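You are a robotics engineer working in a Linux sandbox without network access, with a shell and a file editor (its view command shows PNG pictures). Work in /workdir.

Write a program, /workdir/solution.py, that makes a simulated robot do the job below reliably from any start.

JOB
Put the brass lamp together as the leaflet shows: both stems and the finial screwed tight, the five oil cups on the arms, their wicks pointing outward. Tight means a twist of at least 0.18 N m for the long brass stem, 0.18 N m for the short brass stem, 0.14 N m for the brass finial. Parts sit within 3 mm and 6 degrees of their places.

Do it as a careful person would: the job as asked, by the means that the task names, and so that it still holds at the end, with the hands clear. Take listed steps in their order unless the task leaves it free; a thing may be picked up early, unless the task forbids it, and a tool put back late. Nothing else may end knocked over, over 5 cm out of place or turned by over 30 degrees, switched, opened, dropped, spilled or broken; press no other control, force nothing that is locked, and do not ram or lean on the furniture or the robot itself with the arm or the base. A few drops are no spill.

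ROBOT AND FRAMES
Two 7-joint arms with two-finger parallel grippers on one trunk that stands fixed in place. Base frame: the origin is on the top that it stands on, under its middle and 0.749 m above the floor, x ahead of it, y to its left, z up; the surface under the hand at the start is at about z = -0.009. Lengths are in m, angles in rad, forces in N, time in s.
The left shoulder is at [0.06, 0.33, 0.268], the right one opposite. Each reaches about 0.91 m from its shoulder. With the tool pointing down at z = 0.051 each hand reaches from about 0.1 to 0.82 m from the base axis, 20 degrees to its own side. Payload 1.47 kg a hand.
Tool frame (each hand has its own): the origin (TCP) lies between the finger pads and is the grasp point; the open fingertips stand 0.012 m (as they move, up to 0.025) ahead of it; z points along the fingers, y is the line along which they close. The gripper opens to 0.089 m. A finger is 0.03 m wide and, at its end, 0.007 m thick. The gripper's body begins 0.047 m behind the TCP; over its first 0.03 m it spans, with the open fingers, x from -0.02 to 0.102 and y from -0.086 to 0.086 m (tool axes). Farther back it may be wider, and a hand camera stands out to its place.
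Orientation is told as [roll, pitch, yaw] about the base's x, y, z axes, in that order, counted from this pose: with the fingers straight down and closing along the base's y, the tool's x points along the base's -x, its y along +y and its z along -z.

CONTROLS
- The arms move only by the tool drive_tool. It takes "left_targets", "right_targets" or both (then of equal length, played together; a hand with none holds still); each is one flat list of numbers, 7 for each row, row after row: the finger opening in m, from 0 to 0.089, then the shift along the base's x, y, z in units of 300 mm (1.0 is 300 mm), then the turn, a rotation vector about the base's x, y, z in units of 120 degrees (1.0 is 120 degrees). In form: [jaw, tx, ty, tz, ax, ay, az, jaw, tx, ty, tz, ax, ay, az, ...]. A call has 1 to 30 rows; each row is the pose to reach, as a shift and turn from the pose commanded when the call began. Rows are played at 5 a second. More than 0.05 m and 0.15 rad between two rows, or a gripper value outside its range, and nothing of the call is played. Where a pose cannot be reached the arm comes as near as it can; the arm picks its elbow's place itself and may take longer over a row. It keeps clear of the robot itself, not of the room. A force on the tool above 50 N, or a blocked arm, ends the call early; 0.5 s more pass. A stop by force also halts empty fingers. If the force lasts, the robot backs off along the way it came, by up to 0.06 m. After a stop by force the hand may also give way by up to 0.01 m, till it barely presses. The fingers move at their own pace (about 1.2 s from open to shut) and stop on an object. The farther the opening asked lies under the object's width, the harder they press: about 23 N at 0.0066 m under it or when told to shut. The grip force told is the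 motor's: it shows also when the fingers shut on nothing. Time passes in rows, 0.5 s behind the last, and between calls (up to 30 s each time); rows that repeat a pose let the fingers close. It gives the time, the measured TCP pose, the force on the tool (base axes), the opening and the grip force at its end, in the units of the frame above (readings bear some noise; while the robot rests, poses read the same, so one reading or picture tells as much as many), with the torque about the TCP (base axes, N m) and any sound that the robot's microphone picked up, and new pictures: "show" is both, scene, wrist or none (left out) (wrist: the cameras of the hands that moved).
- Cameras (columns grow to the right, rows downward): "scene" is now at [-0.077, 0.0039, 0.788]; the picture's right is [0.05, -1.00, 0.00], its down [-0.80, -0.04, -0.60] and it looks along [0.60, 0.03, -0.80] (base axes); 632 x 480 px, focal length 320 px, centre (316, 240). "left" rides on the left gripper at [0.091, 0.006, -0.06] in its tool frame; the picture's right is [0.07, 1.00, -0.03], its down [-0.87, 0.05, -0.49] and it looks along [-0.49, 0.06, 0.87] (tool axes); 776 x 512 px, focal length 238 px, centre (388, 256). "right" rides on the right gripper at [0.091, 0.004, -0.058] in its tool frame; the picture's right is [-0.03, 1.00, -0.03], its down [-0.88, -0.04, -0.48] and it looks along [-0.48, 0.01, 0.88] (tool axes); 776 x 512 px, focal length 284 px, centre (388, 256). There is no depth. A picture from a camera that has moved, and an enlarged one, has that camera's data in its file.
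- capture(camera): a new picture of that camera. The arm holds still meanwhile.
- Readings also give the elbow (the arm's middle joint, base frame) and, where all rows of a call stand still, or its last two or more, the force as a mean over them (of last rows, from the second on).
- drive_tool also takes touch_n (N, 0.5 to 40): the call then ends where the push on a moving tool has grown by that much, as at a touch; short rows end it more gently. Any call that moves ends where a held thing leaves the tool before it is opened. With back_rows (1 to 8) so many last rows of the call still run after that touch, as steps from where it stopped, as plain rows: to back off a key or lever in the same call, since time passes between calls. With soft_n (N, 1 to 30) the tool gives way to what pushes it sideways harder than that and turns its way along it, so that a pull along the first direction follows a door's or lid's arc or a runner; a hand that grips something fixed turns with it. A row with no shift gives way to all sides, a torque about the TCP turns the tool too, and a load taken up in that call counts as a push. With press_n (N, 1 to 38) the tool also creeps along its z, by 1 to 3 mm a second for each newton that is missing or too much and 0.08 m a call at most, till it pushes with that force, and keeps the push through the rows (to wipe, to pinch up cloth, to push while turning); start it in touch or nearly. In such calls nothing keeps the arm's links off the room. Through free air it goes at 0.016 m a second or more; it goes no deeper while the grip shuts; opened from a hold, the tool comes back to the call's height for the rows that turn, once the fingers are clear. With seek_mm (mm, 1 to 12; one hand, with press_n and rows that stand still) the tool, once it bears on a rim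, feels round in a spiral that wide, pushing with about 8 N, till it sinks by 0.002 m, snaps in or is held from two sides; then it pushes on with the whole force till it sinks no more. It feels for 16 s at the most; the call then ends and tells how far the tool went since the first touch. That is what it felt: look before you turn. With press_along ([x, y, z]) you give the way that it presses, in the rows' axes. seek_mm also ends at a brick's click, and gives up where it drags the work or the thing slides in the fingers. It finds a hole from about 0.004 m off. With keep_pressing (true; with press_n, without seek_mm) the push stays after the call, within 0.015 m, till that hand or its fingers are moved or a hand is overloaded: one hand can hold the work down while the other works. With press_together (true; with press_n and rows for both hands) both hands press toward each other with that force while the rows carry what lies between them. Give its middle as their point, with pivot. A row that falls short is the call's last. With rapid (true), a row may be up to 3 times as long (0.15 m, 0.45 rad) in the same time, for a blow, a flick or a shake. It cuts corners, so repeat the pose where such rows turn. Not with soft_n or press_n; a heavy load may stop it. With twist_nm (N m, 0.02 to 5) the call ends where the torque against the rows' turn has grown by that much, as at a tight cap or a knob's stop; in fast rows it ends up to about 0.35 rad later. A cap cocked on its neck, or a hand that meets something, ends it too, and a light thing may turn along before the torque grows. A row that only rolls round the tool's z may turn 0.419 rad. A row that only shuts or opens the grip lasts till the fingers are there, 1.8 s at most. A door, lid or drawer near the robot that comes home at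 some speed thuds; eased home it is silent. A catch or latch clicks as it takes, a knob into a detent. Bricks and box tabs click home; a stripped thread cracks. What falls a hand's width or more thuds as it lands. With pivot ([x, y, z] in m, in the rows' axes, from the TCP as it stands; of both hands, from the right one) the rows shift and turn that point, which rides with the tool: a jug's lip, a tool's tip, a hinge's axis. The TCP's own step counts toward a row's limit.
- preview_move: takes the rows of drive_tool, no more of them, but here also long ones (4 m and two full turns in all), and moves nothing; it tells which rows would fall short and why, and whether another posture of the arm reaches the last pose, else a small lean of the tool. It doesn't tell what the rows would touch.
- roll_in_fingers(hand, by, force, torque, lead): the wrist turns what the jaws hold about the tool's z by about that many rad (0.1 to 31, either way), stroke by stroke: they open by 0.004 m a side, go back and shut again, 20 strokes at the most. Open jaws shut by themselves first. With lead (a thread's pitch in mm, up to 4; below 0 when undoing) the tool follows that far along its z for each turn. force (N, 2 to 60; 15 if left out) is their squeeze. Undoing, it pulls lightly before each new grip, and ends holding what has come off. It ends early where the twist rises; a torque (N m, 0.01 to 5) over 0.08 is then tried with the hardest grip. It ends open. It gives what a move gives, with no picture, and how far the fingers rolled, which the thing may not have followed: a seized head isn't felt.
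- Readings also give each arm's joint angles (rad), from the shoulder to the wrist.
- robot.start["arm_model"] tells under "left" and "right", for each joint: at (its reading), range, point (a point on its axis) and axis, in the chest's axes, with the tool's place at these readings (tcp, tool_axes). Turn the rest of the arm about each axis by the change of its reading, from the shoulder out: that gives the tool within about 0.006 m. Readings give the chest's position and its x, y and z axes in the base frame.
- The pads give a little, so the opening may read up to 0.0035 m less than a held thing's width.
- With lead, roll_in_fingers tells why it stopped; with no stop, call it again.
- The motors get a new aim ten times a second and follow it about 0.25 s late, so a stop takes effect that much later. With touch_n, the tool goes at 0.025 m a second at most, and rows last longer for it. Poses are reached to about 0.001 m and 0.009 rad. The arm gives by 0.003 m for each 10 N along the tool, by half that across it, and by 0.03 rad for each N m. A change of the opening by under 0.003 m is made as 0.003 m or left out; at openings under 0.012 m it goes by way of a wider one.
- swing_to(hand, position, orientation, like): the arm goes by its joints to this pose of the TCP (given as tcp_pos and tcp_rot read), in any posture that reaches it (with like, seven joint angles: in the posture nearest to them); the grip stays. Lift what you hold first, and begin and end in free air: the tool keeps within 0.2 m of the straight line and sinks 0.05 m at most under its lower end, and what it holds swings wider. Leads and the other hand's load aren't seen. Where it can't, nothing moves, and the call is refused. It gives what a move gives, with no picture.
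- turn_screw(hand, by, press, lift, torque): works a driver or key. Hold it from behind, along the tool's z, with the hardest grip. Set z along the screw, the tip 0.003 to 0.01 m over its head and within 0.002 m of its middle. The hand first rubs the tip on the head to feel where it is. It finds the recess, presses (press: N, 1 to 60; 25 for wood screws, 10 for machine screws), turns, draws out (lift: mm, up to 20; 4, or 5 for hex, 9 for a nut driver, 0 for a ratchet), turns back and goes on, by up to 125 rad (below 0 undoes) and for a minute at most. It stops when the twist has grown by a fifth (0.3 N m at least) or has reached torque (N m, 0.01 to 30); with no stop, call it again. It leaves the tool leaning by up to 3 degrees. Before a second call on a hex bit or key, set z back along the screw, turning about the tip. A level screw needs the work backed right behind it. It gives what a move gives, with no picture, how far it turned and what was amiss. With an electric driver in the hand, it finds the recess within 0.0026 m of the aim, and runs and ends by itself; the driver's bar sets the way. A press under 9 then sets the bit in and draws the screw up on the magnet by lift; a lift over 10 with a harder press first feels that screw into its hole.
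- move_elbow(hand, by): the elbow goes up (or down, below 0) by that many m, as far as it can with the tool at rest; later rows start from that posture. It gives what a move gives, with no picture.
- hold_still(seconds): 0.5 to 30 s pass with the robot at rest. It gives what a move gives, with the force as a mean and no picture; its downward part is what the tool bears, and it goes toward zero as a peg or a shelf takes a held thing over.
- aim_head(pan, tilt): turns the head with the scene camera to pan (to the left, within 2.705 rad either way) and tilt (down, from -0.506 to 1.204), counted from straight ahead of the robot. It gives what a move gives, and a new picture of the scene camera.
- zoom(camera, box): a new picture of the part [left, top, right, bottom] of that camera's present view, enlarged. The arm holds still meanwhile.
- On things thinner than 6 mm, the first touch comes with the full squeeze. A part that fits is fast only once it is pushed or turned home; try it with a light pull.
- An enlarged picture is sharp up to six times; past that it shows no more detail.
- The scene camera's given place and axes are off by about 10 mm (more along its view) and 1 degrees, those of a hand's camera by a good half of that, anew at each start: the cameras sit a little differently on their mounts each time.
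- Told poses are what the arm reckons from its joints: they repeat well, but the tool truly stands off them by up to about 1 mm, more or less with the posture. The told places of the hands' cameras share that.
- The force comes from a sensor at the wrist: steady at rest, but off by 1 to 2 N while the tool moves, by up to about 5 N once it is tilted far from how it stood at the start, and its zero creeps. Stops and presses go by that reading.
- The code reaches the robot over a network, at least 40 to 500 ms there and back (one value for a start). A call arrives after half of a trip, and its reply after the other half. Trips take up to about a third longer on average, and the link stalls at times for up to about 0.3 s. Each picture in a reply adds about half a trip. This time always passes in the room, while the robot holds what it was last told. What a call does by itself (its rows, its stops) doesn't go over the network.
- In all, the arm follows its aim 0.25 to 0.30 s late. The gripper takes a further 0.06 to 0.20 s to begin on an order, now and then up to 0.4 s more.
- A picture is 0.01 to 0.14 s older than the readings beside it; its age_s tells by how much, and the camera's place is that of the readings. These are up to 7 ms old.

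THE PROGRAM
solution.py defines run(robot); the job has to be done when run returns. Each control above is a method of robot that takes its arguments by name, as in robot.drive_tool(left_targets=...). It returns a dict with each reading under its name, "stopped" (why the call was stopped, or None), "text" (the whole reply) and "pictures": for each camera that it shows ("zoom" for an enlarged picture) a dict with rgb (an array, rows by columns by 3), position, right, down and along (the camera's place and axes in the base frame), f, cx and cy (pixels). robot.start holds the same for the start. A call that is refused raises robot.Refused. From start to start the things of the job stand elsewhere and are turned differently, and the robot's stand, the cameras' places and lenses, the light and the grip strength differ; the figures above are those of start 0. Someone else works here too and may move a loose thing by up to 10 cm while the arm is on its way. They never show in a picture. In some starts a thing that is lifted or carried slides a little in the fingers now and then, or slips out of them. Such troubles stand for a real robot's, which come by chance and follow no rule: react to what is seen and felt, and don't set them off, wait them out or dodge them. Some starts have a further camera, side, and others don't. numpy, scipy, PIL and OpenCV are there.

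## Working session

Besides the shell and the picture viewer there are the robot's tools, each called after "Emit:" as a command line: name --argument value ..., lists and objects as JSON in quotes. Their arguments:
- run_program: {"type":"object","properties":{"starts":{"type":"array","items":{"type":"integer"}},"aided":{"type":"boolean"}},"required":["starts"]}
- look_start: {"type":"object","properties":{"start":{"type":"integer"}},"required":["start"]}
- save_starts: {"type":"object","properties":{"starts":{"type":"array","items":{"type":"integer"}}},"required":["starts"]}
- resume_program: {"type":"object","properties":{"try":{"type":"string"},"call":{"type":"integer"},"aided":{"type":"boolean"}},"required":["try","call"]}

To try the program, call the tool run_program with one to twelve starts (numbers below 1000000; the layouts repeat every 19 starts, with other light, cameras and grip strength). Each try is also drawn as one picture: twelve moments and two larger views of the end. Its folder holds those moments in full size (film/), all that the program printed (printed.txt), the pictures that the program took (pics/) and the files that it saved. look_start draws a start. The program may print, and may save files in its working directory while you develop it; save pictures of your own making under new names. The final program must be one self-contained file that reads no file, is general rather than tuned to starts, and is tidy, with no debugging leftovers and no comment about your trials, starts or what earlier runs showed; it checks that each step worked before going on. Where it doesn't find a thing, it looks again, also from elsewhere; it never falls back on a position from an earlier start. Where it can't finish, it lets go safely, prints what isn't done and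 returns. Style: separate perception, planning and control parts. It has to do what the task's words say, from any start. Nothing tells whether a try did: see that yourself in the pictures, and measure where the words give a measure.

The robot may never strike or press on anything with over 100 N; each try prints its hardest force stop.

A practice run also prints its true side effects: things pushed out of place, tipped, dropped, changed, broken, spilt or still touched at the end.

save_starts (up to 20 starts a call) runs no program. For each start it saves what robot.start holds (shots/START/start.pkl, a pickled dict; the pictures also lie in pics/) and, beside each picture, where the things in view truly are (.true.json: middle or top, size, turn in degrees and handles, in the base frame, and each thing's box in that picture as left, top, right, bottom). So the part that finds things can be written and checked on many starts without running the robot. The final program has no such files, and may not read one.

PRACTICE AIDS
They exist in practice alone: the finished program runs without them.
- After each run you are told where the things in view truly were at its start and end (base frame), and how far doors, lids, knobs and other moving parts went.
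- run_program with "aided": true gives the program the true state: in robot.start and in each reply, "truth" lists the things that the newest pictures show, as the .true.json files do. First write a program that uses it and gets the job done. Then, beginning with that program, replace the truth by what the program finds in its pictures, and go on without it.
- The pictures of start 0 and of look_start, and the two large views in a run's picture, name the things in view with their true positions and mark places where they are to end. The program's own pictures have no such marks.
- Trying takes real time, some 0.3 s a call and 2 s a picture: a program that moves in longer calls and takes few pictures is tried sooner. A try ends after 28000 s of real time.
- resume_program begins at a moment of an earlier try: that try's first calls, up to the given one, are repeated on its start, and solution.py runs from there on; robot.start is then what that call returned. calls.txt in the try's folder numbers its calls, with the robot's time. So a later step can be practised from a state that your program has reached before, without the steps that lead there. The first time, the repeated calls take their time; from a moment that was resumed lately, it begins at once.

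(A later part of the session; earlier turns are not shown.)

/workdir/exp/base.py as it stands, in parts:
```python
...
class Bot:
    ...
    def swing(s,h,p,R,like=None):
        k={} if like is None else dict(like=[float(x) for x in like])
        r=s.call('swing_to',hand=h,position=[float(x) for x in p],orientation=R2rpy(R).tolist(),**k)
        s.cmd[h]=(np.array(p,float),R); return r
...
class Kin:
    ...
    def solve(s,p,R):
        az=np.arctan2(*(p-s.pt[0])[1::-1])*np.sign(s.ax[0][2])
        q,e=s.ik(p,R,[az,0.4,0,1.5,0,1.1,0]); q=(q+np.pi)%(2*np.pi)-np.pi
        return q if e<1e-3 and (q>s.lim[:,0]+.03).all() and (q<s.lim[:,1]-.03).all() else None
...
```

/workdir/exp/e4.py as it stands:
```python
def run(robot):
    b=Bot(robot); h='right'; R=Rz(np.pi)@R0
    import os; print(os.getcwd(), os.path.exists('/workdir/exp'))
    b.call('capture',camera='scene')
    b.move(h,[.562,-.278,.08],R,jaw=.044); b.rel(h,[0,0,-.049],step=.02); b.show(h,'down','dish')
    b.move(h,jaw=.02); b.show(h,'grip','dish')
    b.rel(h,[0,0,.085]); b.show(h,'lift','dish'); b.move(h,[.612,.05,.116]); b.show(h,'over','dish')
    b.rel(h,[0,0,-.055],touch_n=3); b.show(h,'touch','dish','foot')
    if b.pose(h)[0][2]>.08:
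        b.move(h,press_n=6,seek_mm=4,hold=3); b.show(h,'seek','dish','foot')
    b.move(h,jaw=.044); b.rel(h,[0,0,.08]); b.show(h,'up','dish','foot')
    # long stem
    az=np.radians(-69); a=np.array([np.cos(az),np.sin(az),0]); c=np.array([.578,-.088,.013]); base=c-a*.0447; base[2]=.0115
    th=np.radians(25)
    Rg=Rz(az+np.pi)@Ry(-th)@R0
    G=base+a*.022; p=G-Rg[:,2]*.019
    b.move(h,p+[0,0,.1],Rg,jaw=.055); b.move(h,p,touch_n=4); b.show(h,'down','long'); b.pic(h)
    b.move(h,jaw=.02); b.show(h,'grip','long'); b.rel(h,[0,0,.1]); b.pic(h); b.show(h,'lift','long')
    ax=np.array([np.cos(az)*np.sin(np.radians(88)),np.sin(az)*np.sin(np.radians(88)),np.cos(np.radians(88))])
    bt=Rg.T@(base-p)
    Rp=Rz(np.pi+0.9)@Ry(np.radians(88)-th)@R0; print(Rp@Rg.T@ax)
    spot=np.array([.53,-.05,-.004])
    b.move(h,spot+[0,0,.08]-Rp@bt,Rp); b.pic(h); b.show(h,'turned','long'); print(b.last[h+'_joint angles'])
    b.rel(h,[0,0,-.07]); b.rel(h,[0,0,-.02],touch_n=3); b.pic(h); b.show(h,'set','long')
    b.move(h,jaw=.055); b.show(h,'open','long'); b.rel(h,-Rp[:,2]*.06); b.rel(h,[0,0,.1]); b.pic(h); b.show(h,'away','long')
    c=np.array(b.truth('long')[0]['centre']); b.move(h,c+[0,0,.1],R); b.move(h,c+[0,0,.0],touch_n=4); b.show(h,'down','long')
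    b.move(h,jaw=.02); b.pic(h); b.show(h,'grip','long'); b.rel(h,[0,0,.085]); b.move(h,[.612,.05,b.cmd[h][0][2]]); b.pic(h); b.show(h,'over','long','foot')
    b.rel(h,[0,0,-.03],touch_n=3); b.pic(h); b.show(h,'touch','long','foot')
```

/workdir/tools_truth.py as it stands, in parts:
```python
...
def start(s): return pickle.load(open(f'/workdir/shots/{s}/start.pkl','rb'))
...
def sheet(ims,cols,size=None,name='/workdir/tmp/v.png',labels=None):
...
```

View /workdir/tmp/v.png

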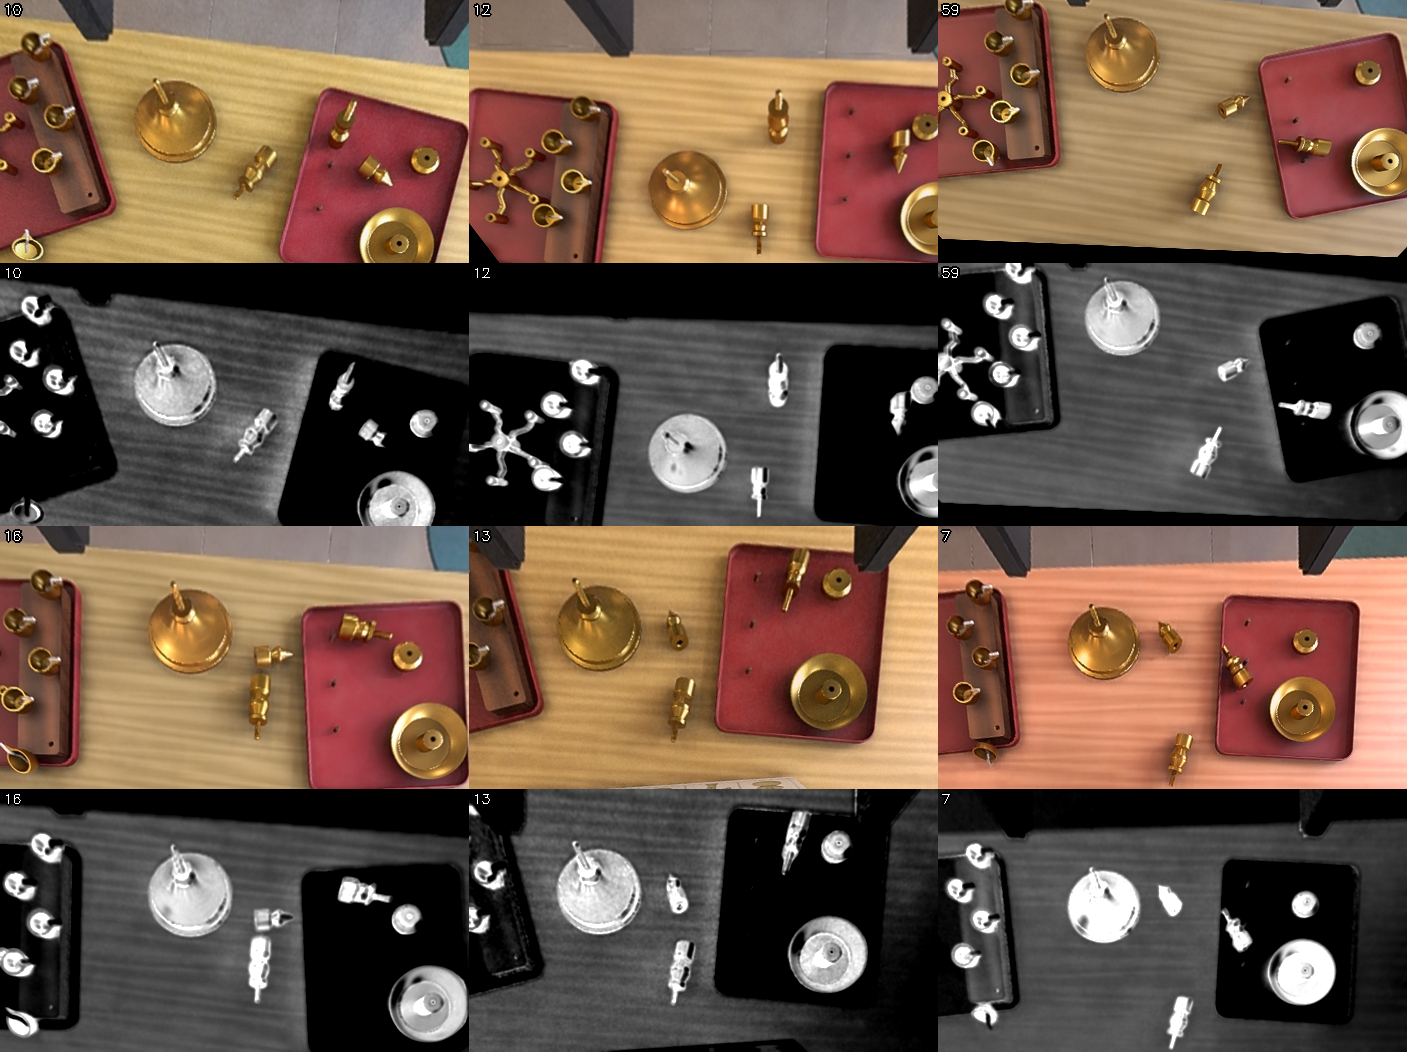

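```bash
cd /workdir; mkdir -p src; cat > src/00_head.py <<'E'
"""Puts the five-wick brass lamp together with two arms.

The file has five parts:
  shapes      what the lamp's parts, the trays, the leaflet and the hands look like
  perception  finds these shapes in the hand cameras' pictures and fits them to the edges
  planning    arm kinematics, clearances, paths and grasps
  control     the calls to the robot
  job         the steps of the leaflet, each with its checks and its second tries
Lengths are in metres; the drawings of the shapes are in millimetres.
"""
import itertools
from dataclasses import dataclass, field
from functools import cached_property, lru_cache

import cv2
import numpy as np
from scipy import fft
from scipy.spatial.transform import Rotation

MM = 0.001
UP = np.array([0.0, 0.0, 1.0])
HANDS = ("left", "right")
FINGERS_DOWN = np.diag([-1.0, 1.0, -1.0])


def norm(v):
    return np.linalg.norm(v, axis=-1)


def unit(v):
    v = np.asarray(v, float)
    return v / np.maximum(norm(v), 1e-12)[..., None]


def turn(vector):
    """The rotation matrix of a rotation vector."""
    return cv2.Rodrigues(np.asarray(vector, float))[0]


def turn_vector(matrix):
    return Rotation.from_matrix(matrix).as_rotvec()


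def turn_y(angle):
    return turn([0.0, angle, 0.0])


def turn_z(angle):
    return turn([0.0, 0.0, angle])


def angle_between(a, b):
    return np.arctan2(norm(np.cross(a, b)), np.dot(a, b))


def turn_onto(a, b):
    """The least rotation that takes direction a to direction b."""
    return turn(unit(np.cross(a, b)) * angle_between(a, b))


def heading(v):
    return np.arctan2(v[1], v[0])


def wrap(angle):
    return (angle + np.pi) % (2 * np.pi) - np.pi


def circle(count):
    return np.arange(count) * 2 * np.pi / count


class Pose:
    """A rigid placement: axes R (as columns) and origin p."""

    def __init__(self, R=None, p=(0.0, 0.0, 0.0)):
        self.R = np.eye(3) if R is None else np.array(R, float)
        self.p = np.array(p, float)

    def __matmul__(self, other):
        return Pose(self.R @ other.R, self.R @ other.p + self.p)

    def inverse(self):
        return Pose(self.R.T, -self.p @ self.R)

    def out(self, points):
        return np.asarray(points) @ self.R.T + self.p

    def into(self, points):
        return (np.asarray(points) - self.p) @ self.R

    def shifted(self, shift):
        return Pose(self.R, self.p + shift)

    def turned(self, R, about):
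        return Pose(R @ self.R, R @ (self.p - about) + about)

    @property
    def z(self):
        return self.R[:, 2]

    @property
    def tilt(self):
        return float(np.arccos(np.clip(self.R[2, 2], -1, 1)))
E
cat > src/10_shapes.py <<'E'
# ======================================================================================
# Shapes
# ======================================================================================
# A solid tells the signed distance of points from it, points on its skin, and its outline
# as seen from an eye: rows of a point, the direction across the edge there (outward on a
# silhouette) and a sign: 1 on a silhouette of brass, 0 on any other edge.


def segment_distance(points, a, b):
    along = np.clip((points - a) @ (b - a) / ((b - a) @ (b - a)), 0, 1)
    return norm(points - a - along[..., None] * (b - a))


def spaced(a, b, spacing):
    """Evenly spread points between a and b."""
    count = max(1, round(norm(b - a) / spacing))
    return a + np.outer((np.arange(count) + 0.5) / count, b - a)


def outline_rows(points, across, sign):
    rows = np.empty((len(points), 7))
    rows[:, :3], rows[:, 3:6], rows[:, 6] = points, across, sign
    return rows


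def revolve(r, z, angles):
    return np.stack(np.broadcast_arrays(r * np.cos(angles), r * np.sin(angles), z), -1)


class Lathe:
    """A turned brass solid; its profile of (radius, height) runs counter-clockwise."""

    CELL, MARGIN, CREASE = 0.2 * MM, 15 * MM, np.radians(38)
    brass = True

    def __init__(self, *profile):
        self.profile = np.array(profile, float) * MM
        steps = unit(np.diff(self.profile, axis=0))
        self.normals = np.stack([steps[:, 1], -steps[:, 0]], 1)
        low, high = self.profile[:, 1].min(), self.profile[:, 1].max()
        self.centre = np.array([0, 0, (low + high) / 2])
        self.radius = norm(self.profile - self.centre[1:]).max()
        self.corner = np.array([0, low - self.MARGIN])

    @cached_property
    def _field(self):
        cells = (self.profile - self.corner) / self.CELL
        size = (cells.max(0) + self.MARGIN / self.CELL).astype(int)
        inside = np.zeros(size[::-1], np.uint8)
        cv2.fillPoly(inside, [np.round(cells * 16).astype(np.int32)], 1, shift=4)
        outer = cv2.distanceTransform(1 - inside, cv2.DIST_L2, cv2.DIST_MASK_PRECISE)
        inner = cv2.distanceTransform(inside, cv2.DIST_L2, cv2.DIST_MASK_PRECISE)
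        return (outer - inner + inside) * self.CELL

    def distance(self, points):
        r = np.hypot(points[..., 0], points[..., 1]) / self.CELL + 0.5
        z = (points[..., 2] - self.corner[1]) / self.CELL + 0.5
        row, column = z.clip(0, self._field.shape[0] - 1), r.clip(0, self._field.shape[1] - 1)
        beyond = np.hypot(z - row, r - column) * self.CELL
        return self._field[row.astype(int), column.astype(int)] + beyond

    def skin(self, spacing):
        rings = [self.profile] + [spaced(a, b, spacing) for a, b in itertools.pairwise(self.profile)
                                  if norm(b - a) > spacing]
        return np.vstack([revolve(r, z, circle(int(2 * np.pi * r / spacing) + 1))
                          for r, z in np.vstack(rings)])

    def outline(self, eye, spacing):
        reach, bearing = np.hypot(eye[0], eye[1]) + 1e-9, heading(eye)
        rows = []
        for (a, b), (nr, nz) in zip(itertools.pairwise(self.profile), self.normals):
            offset = nr * a[0] - nz * (eye[2] - a[1])
            if nr > 0 and abs(offset) < nr * reach:
                r, z = spaced(a, b, spacing).T
                for side in (-1, 1):
                    angle = bearing + side * np.arccos(offset / (nr * reach))
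                    rows.append(outline_rows(revolve(r, z, angle), revolve(nr, nz, angle), 1))
        counts = (2 * np.pi * self.profile[1:-1, 0] / spacing).astype(int) + 1
        ring = np.repeat(np.arange(len(counts)), counts)
        angles = np.concatenate([circle(count) for count in counts])
        points = revolve(*self.profile[ring + 1].T, angles)
        before, after = (revolve(*self.normals[ring + i].T, angles) for i in (0, 1))
        facing = [((eye - points) * normal).sum(1) > 0 for normal in (before, after)]
        convex = (np.cross(after, before) * revolve(1, 0, angles + np.pi / 2)).sum(1) > 0
        silhouette = (facing[0] != facing[1]) & convex
        crease = facing[0] & facing[1] & ((before * after).sum(1) < np.cos(self.CREASE))
        across = unit(np.cross(revolve(1, 0, angles + np.pi / 2), eye - points))
        across *= np.sign((across * (before + after)).sum(1) + 1e-12)[:, None]
        rows.append(outline_rows(points, across, silhouette)[silhouette | crease])
        return np.vstack(rows)


class Rod:
    """A round rod along a line with bends."""

    def __init__(self, thickness, *line, brass=True):
        self.half, self.line, self.brass = thickness * MM / 2, np.array(line, float) * MM, brass
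        self.centre = (self.line.min(0) + self.line.max(0)) / 2
        self.radius = norm(self.line - self.centre).max() + self.half

    def distance(self, points):
        pieces = [segment_distance(points, a, b) for a, b in itertools.pairwise(self.line)]
        return np.min(pieces, 0) - self.half

    def skin(self, spacing):
        points = []
        for a, b in itertools.pairwise(self.line):
            ring = revolve(self.half, 0, circle(int(2 * np.pi * self.half / spacing) + 3))
            middle = np.vstack([a, spaced(a, b, spacing), b])
            points.append((middle[:, None] + ring @ turn_onto(UP, b - a).T).reshape(-1, 3))
        return np.vstack(points)

    def outline(self, eye, spacing):
        rows = []
        for a, b in itertools.pairwise(self.line):
            middle, side = spaced(a, b, spacing), unit(np.cross(b - a, eye - a))
            rows += [outline_rows(middle + self.half * way, way, self.brass) for way in (side, -side)]
        return np.vstack(rows)


class Block:
    """A box, given by its spans along x, y and z."""

    brass = False

    def __init__(self, x, y, z):
        self.spans = np.sort(np.array([x, y, z], float)) * MM
        self.centre, self.half = self.spans.mean(1), np.ptp(self.spans, axis=1) / 2
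        self.radius = norm(self.half)

    def distance(self, points):
        over = np.abs(points - self.centre) - self.half
        return norm(np.maximum(over, 0)) + np.minimum(over.max(-1), 0)

    def skin(self, spacing):
        ticks = [np.linspace(a, b, int((b - a) / spacing) + 2) for a, b in self.spans]
        points = np.stack(np.meshgrid(*ticks), -1).reshape(-1, 3)
        return points[self.distance(points) > -1e-9]

    def outline(self, eye, spacing):
        rows, axes = [np.empty((0, 7))], np.eye(3)
        for i, s, t in itertools.product(range(3), (-1, 1), (-1, 1)):
            first, second = s * axes[i - 1], t * axes[i - 2]
            middle = self.centre + (first + second) * self.half
            if (first @ (eye - middle) > 0) != (second @ (eye - middle) > 0):
                points = spaced(middle - axes[i] * self.half, middle + axes[i] * self.half, spacing)
                across = unit(np.cross(axes[i], eye - middle))
                rows.append(outline_rows(points, across * np.sign(across @ (first + second)), 0))
        return np.vstack(rows)


class Shape:
    """Solids, each at its place. A piece is a solid or a shape, alone or paired with a pose."""

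    def __init__(self, *pieces):
        self.solids = []
        for piece in pieces:
            piece, pose = piece if isinstance(piece, tuple) else (piece, Pose())
            inner = piece.solids if isinstance(piece, Shape) else [(piece, Pose())]
            self.solids += [(solid, pose @ place) for solid, place in inner]

    def distance(self, points):
        return np.min([solid.distance(pose.into(points)) for solid, pose in self.solids], 0)

    @lru_cache(None)
    def skin(self, spacing):
        return np.vstack([pose.out(solid.skin(spacing)) for solid, pose in self.solids])

    @cached_property
    def centre(self):
        points = self.skin(10 * MM)
        return (points.min(0) + points.max(0)) / 2

    @cached_property
    def radius(self):
        return norm(self.skin(10 * MM) - self.centre).max()

    def hides(self, points, eye, margin):
        """Which of the points have this shape, grown by the margin, between them and the eye."""
        rays, hidden = unit(eye - points), np.zeros(len(points), bool)
        for solid, pose in self.solids:
            offset = pose.out(solid.centre) - points
            along, radius = (offset * rays).sum(1), solid.radius + max(margin, 0)
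            chord = np.sqrt(np.maximum(radius ** 2 - (offset ** 2).sum(1) + along ** 2, 0))
            near = np.maximum(along - chord, MM)
            far = np.minimum(along + chord, norm(eye - points) - 30 * MM)
            hit = np.flatnonzero((far > near) & ~hidden)
            if len(hit):
                step = 1.3 * MM if isinstance(solid, Lathe) else 3 * MM
                stops = np.linspace(near[hit], far[hit], min(int(2 * radius / step) + 2, 80))
                samples = pose.into(points[hit]) + stops[..., None] * (rays[hit] @ pose.R)
                hidden[hit] = solid.distance(samples.astype(np.float32)).min(0) < margin
        return hidden

    def outline(self, eye, spacing):
        rows = []
        for solid, pose in self.solids:
            own = solid.outline(pose.into(eye), spacing)
            rows.append(outline_rows(pose.out(own[:, :3]), own[:, 3:6] @ pose.R.T, own[:, 6]))
        rows = np.vstack(rows)
        return rows[~self.hides(rows[:, :3], eye, -0.25 * MM)]


ARM_LENGTH = 63.0 * MM
ARM_PLACES = [Pose(turn_z(angle), revolve(ARM_LENGTH, 0, angle)) for angle in circle(5)]
SOCKET = Lathe((0, 2), (7, 2), (7, 18), (4.8, 18), (3.4, 16.5), (3.4, 5), (0, 5))
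ARM = Rod(6, (-51, 0, 7), (-43, 0, 9), (-35, 0, 10), (-20, 0, 4), (-7, 0, 7))
SHAPES = {
    "foot": Shape(Lathe((0, 0), (65, 0), (65, 5), (60, 7), (58, 11), (40, 18), (24, 28), (15, 35),
                        (17.5, 38), (14, 42), (3.7, 42), (3.7, 74), (2.9, 75), (0, 75))),
    "dish": Shape(Lathe((4.4, 0), (38, 0), (52, 8), (56.5, 10), (56.5, 12), (51, 10), (37, 3),
                        (14, 3), (14, 20), (4.4, 20), (4.4, 0))),
    "long stem": Shape(Lathe((0, 14), (4.2, 14), (4.2, 1), (5.2, 0), (15.2, 0), (15.2, 20), (11, 24),
                             (15.5, 37), (15.5, 42), (9, 54), (14, 58), (14, 63), (3.7, 63),
                             (3.7, 88.4), (2.9, 89.4), (0, 89.4))),
    "collar": Shape(Lathe((4.4, 0), (16, 0), (21, 3.5), (21, 10.5), (16, 14), (4.4, 14), (4.4, 0))),
    "short stem": Shape(Lathe((0, 14), (4.2, 14), (4.2, 1), (5.2, 0), (14, 0), (14, 21), (9, 26),
                              (11.3, 33), (8, 40), (13, 43), (13, 48), (3.7, 48), (3.7, 76),
                              (2.9, 77), (0, 77))),
    "wheel": Shape(Lathe((4.4, 0), (13, 0), (13, 16), (4.4, 16), (4.4, 0)),
                   *[(Shape(ARM, SOCKET), place) for place in ARM_PLACES]),
    "finial": Shape(Lathe((0, 14), (4.2, 14), (4.2, 1), (5.2, 0), (13.5, 0), (13.5, 20.5), (6.8, 24),
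                          (10.8, 31), (11.8, 35), (10.3, 40), (0.8, 57), (0, 57))),
    "cup": Shape(Lathe((0, 0), (2, 0), (3, 1.5), (3, 11), (4, 11), (13, 15), (16, 21), (16, 27),
                       (14.5, 27), (14.5, 21), (11.5, 17), (0, 17)),
                 Rod(4, (15, -5, 25), (24.5, 0, 25), (15, 5, 25)),
                 Rod(3.2, (-2, 0, 19), (7, 0, 21), (13, 0, 28.5), (27, 0, 28.7), brass=False)),
}


def fingertip_reach(gap):
    """How far the fingertips stand ahead of the TCP: the fingers swing on links."""
    return np.sqrt((55 * MM) ** 2 - (gap / 2 - 8.9 * MM) ** 2) - 30 * MM


@lru_cache(None)
def finger_shape(gap):
    inner, tip = gap / 2 / MM, fingertip_reach(gap) / MM
    return Shape(*[Block((-15, 15), (side * inner, side * (inner + 7)), (tip - 37, tip))
                   for side in (-1, 1)])


@lru_cache(None)
def hand_shape(gap):
    """Fingers, knuckles, body and camera in the tool frame."""
    inner, tip = gap / 2 / MM, fingertip_reach(gap) / MM
    pieces = [finger_shape(gap), Block((-21, 21), (-52, 52), (-77, -46)),
              Block((-56, 38), (-52, 52), (-160, -77)), Block((74, 108), (-22, 22), (-82, -46)),
              Block((38, 74), (-8, 8), (-115, -70))]
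    for side in (-1, 1):
        pieces += [Block((-15, 15), (side * inner, side * (inner + 12)), (tip - 45, tip - 11)),
                   Block((-18, 18), (side * (inner + 1), side * (inner + 22)), (-47, tip - 40)),
                   Block((-12, 12), (side * (inner + 22), side * (inner + 47)), (-78, tip - 52))]
    return Shape(*pieces)


@dataclass(eq=False)
class Body:
    """A shape at its place and size, with how well the pictures bear that out (0 to 1)."""

    name: str
    shape: Shape
    pose: Pose
    scale: float = 1.0
    support: float = 0.0
    views: list = field(default_factory=list)

    def at(self, pose):
        return Body(self.name, self.shape, pose, self.scale)

    def point(self, local):
        return self.pose.out(np.asarray(local) * self.scale)

    def local(self, points):
        return self.pose.into(points) / self.scale

    def distance(self, points):
        return self.shape.distance(self.local(points)) * self.scale

    def skin(self, spacing):
        return self.point(self.shape.skin(spacing))

    @property
    def centre(self):
        return self.point(self.shape.centre)

    @property
    def radius(self):
        return self.shape.radius * self.scale

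    @property
    def lowest(self):
        return self.skin(3 * MM)[:, 2].min()
E
cat > src/20_fit.py <<'E'
# ======================================================================================
# Perception
# ======================================================================================


class View:
    """A picture of a hand camera. Its mount is the error of the camera's told place."""

    def __init__(self, picture, hand, mounts, blockers):
        self.rgb, self.f = picture["rgb"], picture["f"]
        self.middle = np.array([picture["cx"], picture["cy"]]) - 0.5
        self.size = np.array(self.rgb.shape[1::-1])
        axes = np.stack([picture["right"], picture["down"], picture["along"]], 1)
        self.told = Pose(turn(turn_vector(axes)), picture["position"])
        self.hand, self.mounts, self.blockers = hand, mounts, blockers

    @property
    def camera(self):
        return self.told @ self.mounts[self.hand]

    @cached_property
    def levels(self):
        """Brightness, yellowness and redness as logarithms, at full size and halved repeatedly."""
        image, levels = cv2.GaussianBlur(self.rgb.astype(np.float32), (0, 0), 0.7), []
        for _ in range(4):
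            red, green, blue = cv2.split(np.log(image + 12))
            levels.append(cv2.merge([np.log(image.mean(2) + 25), green - blue, red - green]))
            image = cv2.pyrDown(image)
        return levels

    def pixels(self, points, camera=None):
        local = (camera or self.camera).into(points)
        return self.middle + self.f * local[..., :2] / np.maximum(local[..., 2:], MM)

    def holds(self, pixels, border=2):
        return ((pixels >= border) & (pixels < self.size - 1 - border)).all(-1)

    def sample(self, pixels, step=1.0):
        """The three channels at a grid of pixels that lie about one step apart."""
        level = int(np.clip(np.log2(step) + 0.4, 0, 3))
        grid = (pixels / 2 ** level).clip(-1e4, 1e4).astype(np.float32)
        return cv2.remap(self.levels[level], grid, None, cv2.INTER_LINEAR, borderMode=cv2.BORDER_REPLICATE)

    def pixel_size(self, point):
        return self.camera.into(point)[2] / self.f

    def sees(self, points, others=(), camera=None):
        """Which points are in the picture, with no hand and none of the other bodies before them."""
        camera = camera or self.camera
        seen = self.holds(self.pixels(points, camera))
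        for body in [*self.blockers, *others]:
            margin = 2 * MM if body in self.blockers else 0.3 * MM
            seen[seen] = ~body.shape.hides(body.local(points[seen]), body.local(camera.p), margin)
        return seen


class Edges:
    """The edges that a picture shows across a body's expected outline, up to a reach from it."""

    STEPS = 9

    def __init__(self, body, view, camera, others, reach):
        self.body, self.view = body, view
        self.grain = max(view.pixel_size(body.centre), 0.05 * MM)
        spacing = max(1.5 * self.grain, body.radius / 40, reach / 3)
        rows = body.shape.outline(body.local(camera.p), spacing)
        rows = rows[view.sees(body.point(rows[:, :3]), others, camera)]
        self.local, self.count = rows[:, :3], len(rows)
        if not self.count:
            return
        points = body.point(self.local)
        self.start = view.pixels(points, camera)
        along = np.cross(rows[:, 3:6] @ body.pose.R.T, unit(points - camera.p))
        along = unit(view.pixels(points + 0.1 * MM * along, camera) - self.start)
        self.across = along[:, ::-1] * [-1, 1]
        self.step = max(0.8, reach / self.grain / self.STEPS)
        offsets = np.arange(-self.STEPS - 2, self.STEPS + 3) * self.step
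        line = self.start[:, None] + offsets[:, None] * self.across[:, None]
        left, middle, right = (view.sample(line + side * self.step * along[:, None], self.step)
                               for side in (-1.5, 0, 1.5))
        mean = (left + middle + right) / 3
        slope, drift = mean[:, 2:] - mean[:, :-2], (right - left)[:, 1:-1] / 1.5
        slope[..., 1] *= 1 - 0.7 * rows[:, 6:] * np.sign(slope[..., 1])
        height = norm(slope)
        low, peak, high = height[:, :-2], height[:, 1:-1], height[:, 2:]
        clear = np.maximum(peak - 1.2 * norm(drift)[:, 1:-1] - 0.01, 0) * (peak > low) * (peak >= high)
        self.strength = clear ** 2 / (clear ** 2 + 0.1 ** 2)
        between = (high - low) / np.maximum(2 * (2 * peak - low - high), 1e-6)
        self.offsets = offsets[2:-2] + between.clip(-0.5, 0.5) * self.step

    def misfit(self, camera, blur):
        """For each outline point: its place, the way across its edge, how far the picture's edge
        lies that way, and how sure that is."""
        points = self.body.point(self.local)
        moved = ((self.view.pixels(points, camera) - self.start) * self.across).sum(1)
        apart = self.offsets - moved[:, None]
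        weights = self.strength * np.exp(-0.5 * (apart / max(blur / self.grain, 0.8)) ** 2)
        apart = (weights ** 2 * apart).sum(1) / ((weights ** 2).sum(1) + 1e-12)
        local = camera.into(points)
        slope = np.column_stack([self.across, -(self.across * local[:, :2]).sum(1) / local[:, 2]])
        apart *= local[:, 2] / self.view.f / norm(slope)
        return points, unit(slope) @ camera.R.T, apart, weights.max(1)


FREE = (10 * MM, 10 * MM, 10 * MM, 0.3, 0.3, 0.3)
RESTING = (10 * MM, 10 * MM, 2 * MM, 0.2, 0.2, 0.3)
LEVEL = (10 * MM, 10 * MM, 2 * MM, 0.002, 0.002, 0.2)
FIXED = (0.02 * MM, 0.02 * MM, 0.02 * MM, 1e-4, 1e-4, 1e-4)


class Fit:
    """Moves bodies till their outlines lie on the edges in some views.

    Each body comes with the doubt in its pose: three shifts and three turns about the base's axes.
    Each view may shift a little, since an arm knows its place only so well. With calibrate, the
    cameras' mounts and the size of the brass parts are fitted too."""

    VIEW_DOUBT, MOUNT_DOUBT, SCALE_DOUBT = 0.5 * MM, (6 * MM,) * 3 + (0.012,) * 3, 0.05

    def __init__(self, doubts, views, others=(), calibrate=False):
        self.bodies, self.views, self.others = list(doubts), views, list(others)
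        self.first = [(body.pose, body.centre, body.scale) for body in self.bodies]
        self.mounts, self.calibrate = views[0].mounts, calibrate
        self.first_mounts = dict(self.mounts)
        shared = np.r_[self.SCALE_DOUBT, self.MOUNT_DOUBT * 2] * (1 if calibrate else 1e-4)
        self.prior = np.concatenate([shared, *doubts.values(), [self.VIEW_DOUBT] * 3 * len(views)]) ** -2.0
        self.x = np.zeros(len(self.prior))

    def _mount_slots(self, hand):
        return 1 + 6 * HANDS.index(hand) + np.arange(6)

    def _body_slots(self, body):
        return 13 + 6 * self.bodies.index(body) + np.arange(6)

    def _view_slots(self, view):
        return 13 + 6 * len(self.bodies) + 3 * self.views.index(view) + np.arange(3)

    def _camera(self, view):
        return view.camera.shifted(self.x[self._view_slots(view)])

    def _apply(self):
        for hand in HANDS if self.calibrate else ():
            change = self.x[self._mount_slots(hand)]
            self.mounts[hand] = self.first_mounts[hand] @ Pose(turn(change[3:]), change[:3])
        for body, (pose, centre, scale) in zip(self.bodies, self.first):
            change = self.x[self._body_slots(body)]
            body.pose = pose.turned(turn(change[3:]), centre).shifted(change[:3])
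            body.scale = scale * (1 + self.x[0] * (body.name in SHAPES))

    def _find_edges(self, reach):
        found = []
        for body, view in itertools.product(self.bodies, self.views):
            camera = self._camera(view)
            if body.name == "fingers" and view not in body.views:
                continue
            if not view.holds(view.pixels(body.centre), -body.radius / abs(view.pixel_size(body.centre))):
                continue
            others = [other for other in self.bodies + self.others if other is not body and
                      segment_distance(other.centre, body.centre, camera.p) < body.radius + other.radius]
            found.append(Edges(body, view, camera, [o for o in others if o.name != "fingers"], reach))
        return [edges for edges in found if edges.count > 8]

    def _improve(self, blur):
        matrix, vector = np.diag(self.prior), -self.prior * self.x
        for edges in self.edges:
            body, camera = edges.body, self._camera(edges.view)
            points, way, apart, weight = edges.misfit(camera, blur)
            rows = np.column_stack([
                (way * (points - body.pose.p)).sum(1) * (body.name in SHAPES),
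                -way @ camera.R, -np.cross(points - camera.p, way) @ camera.R,
                way, np.cross(points - body.centre, way), -way])
            slots = np.r_[0, self._mount_slots(edges.view.hand), self._body_slots(body),
                          self._view_slots(edges.view)]
            weighted = rows.T * weight / (edges.grain ** 2 + blur ** 2)
            matrix[np.ix_(slots, slots)] += weighted @ rows
            vector[slots] += weighted @ apart
        self.x += np.linalg.solve(matrix, vector)
        self._apply()

    def run(self, reaches=(6 * MM, 3 * MM, 1.5 * MM)):
        for reach in reaches:
            self.edges = self._find_edges(reach)
            for share in (0.5, 0.45, 0.4, 0.33, 0.27, 0.2, 0.2):
                self._improve(share * reach)
        for body in self.bodies:
            body.support = self.support(body)
        return self

    def support(self, body, view=None):
        """The share of the body's visible outline that lies on an edge, in one view or in all."""
        weights = [edges.misfit(self._camera(edges.view), 0.5 * MM)[3] for edges in self.edges
                   if edges.body is body and view in (None, edges.view)]
        return float(sum(w.sum() for w in weights) / (sum(map(len, weights)) + 5))
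E
cat > dev.py <<'E'
import glob,sys,pickle,time
sys.path.insert(0,'/workdir')
from tools_truth import *
for _f in sorted(glob.glob('/workdir/src/*.py')): exec(compile(open(_f).read(),_f,'exec'))
np.set_printoptions(precision=4,suppress=True,linewidth=200)
def overlay(view,bodies,crop=None,size=400,camera=None,pad=1.15):
    """crop round the first body, outline points drawn"""
    camera=camera or view.camera
    if crop is False: M=np.array([[1.,0,0],[0,1,0]]); wh=tuple(view.size)
    else:
        P,rad=crop or (bodies[0].centre,bodies[0].radius*pad)
        c=view.pixels(P); k=size/2/(rad/view.pixel_size(P)); M=np.array([[k,0,size/2-k*c[0]],[0,k,size/2-k*c[1]]]); wh=(size,size)
    im=cv2.warpAffine(view.rgb,M,wh,flags=cv2.INTER_CUBIC)
    for b in bodies:
        r=b.shape.outline(b.local(camera.p),max(view.pixel_size(b.centre)/M[0,0]*4,.3*MM)); P=b.point(r[:,:3]); ok=view.sees(P,[o for o in bodies if o is not b],camera)
        for (u,v),s in zip(view.pixels(P[ok],camera)@M[:,:2].T+M[:,2],r[ok,6]):
            if 0<=u<wh[0]-1 and 0<=v<wh[1]-1: im[int(v+.5),int(u+.5)]=(0,255,255) if s else (0,255,0)
    return im
E
cat > tmp/m1.py <<'E'
exec(open('/workdir/dev.py').read())
X=pickle.load(open('tmp/cal1.pkl','rb'))
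mounts={h:Pose(turn(X[h][3:6]),X[h][:3]) for h in HANDS}
S=pickle.load(open('runs/008_start1/data.pkl','rb'))['shots']; W=pickle.load(open('runs/006_start1/data.pkl','rb'))['shots']
mk=lambda s:View(s['cam'],s['h'],mounts,[Body('hand',hand_shape(s['gap']),Pose(s['pose'][1],s['pose'][0]))])
V={s['tag']:mk(s) for s in S}; WV=[mk(s) for s in W]
def B(n,c,yaw=0,tilt=0,roll=0):
    R=turn_z(np.radians(yaw))@turn_y(np.radians(tilt))@turn_z(np.radians(roll)); return Body(n,SHAPES[n],Pose(R,np.array(c)-R@SHAPES[n].centre))
bodies=dict(foot=B('foot',[.612,.05,.034]),dish=B('dish',[.562,-.278,.01]),collar=B('collar',[.661,-.253,.007]),wheel=B('wheel',[.57,.386,.009],18+18),
 cup=B('cup',[.593,.239,.019],-89),loose=B('cup',[.412,.253,.005],178,47),long=B('long stem',[.578,-.088,.013],-69,88),short=B('short stem',[.683,-.172,.014],23,91),finial=B('finial',[.452,-.081,.008],-28,97),
 c2=B('cup',[.648,.276,.019],-89),c3=B('cup',[.537,.275,.019],-89))
tags=[t for t in V if t.split('_')[0] in bodies]
views=[V[t] for t in tags]+WV
if __name__=='__main__':
    t=time.time(); F=Fit({b:FREE for b in bodies.values()},views,calibrate=True).run((6*MM,4*MM,3*MM,1.5*MM)); print(time.time()-t)
    for n,b in bodies.items(): print(n,b.centre,round(np.degrees(b.pose.tilt),1),round(b.support,2),round(b.scale,3))
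    for h in HANDS: print(mounts[h].p*1e3,np.degrees(turn_vector(mounts[h].R)))
    sheet([overlay(V[t],[bodies[t.split('_')[0]]],size=380,pad=1.0,camera=F._camera(V[t])) for t in tags],4)
E
rm -f tmp/v.png; python3 tmp/m1.py
```

```text
6.0928285121917725
foot [0.6129 0.05   0.0338] 0.2 0.51 0.999
dish [ 0.5613 -0.2778  0.0118] 0.4 0.07 0.999
collar [ 0.661  -0.2527  0.0071] 2.4 0.28 0.999
wheel [0.5773 0.3845 0.0095] 0.6 0.5 0.999
cup [0.5927 0.2386 0.0222] 0.4 0.52 0.999
loose [0.4108 0.2535 0.0058] 44.9 0.48 0.999
long [ 0.5779 -0.0879  0.0128] 88.3 0.56 0.999
short [ 0.6823 -0.1727  0.0136] 91.0 0.55 0.999
finial [ 0.4519 -0.0807  0.0077] 97.4 0.53 0.999
c2 [0.6485 0.2757 0.022 ] 0.8 0.48 0.999
c3 [0.5373 0.276  0.0198] 8.4 0.39 0.999
[ 3.7805  3.9279 -6.862 ] [-0.1567 -0.0298  0.3196]
[0.4362 2.5532 4.4032] [-0.1915  0.3484  0.9461]
```

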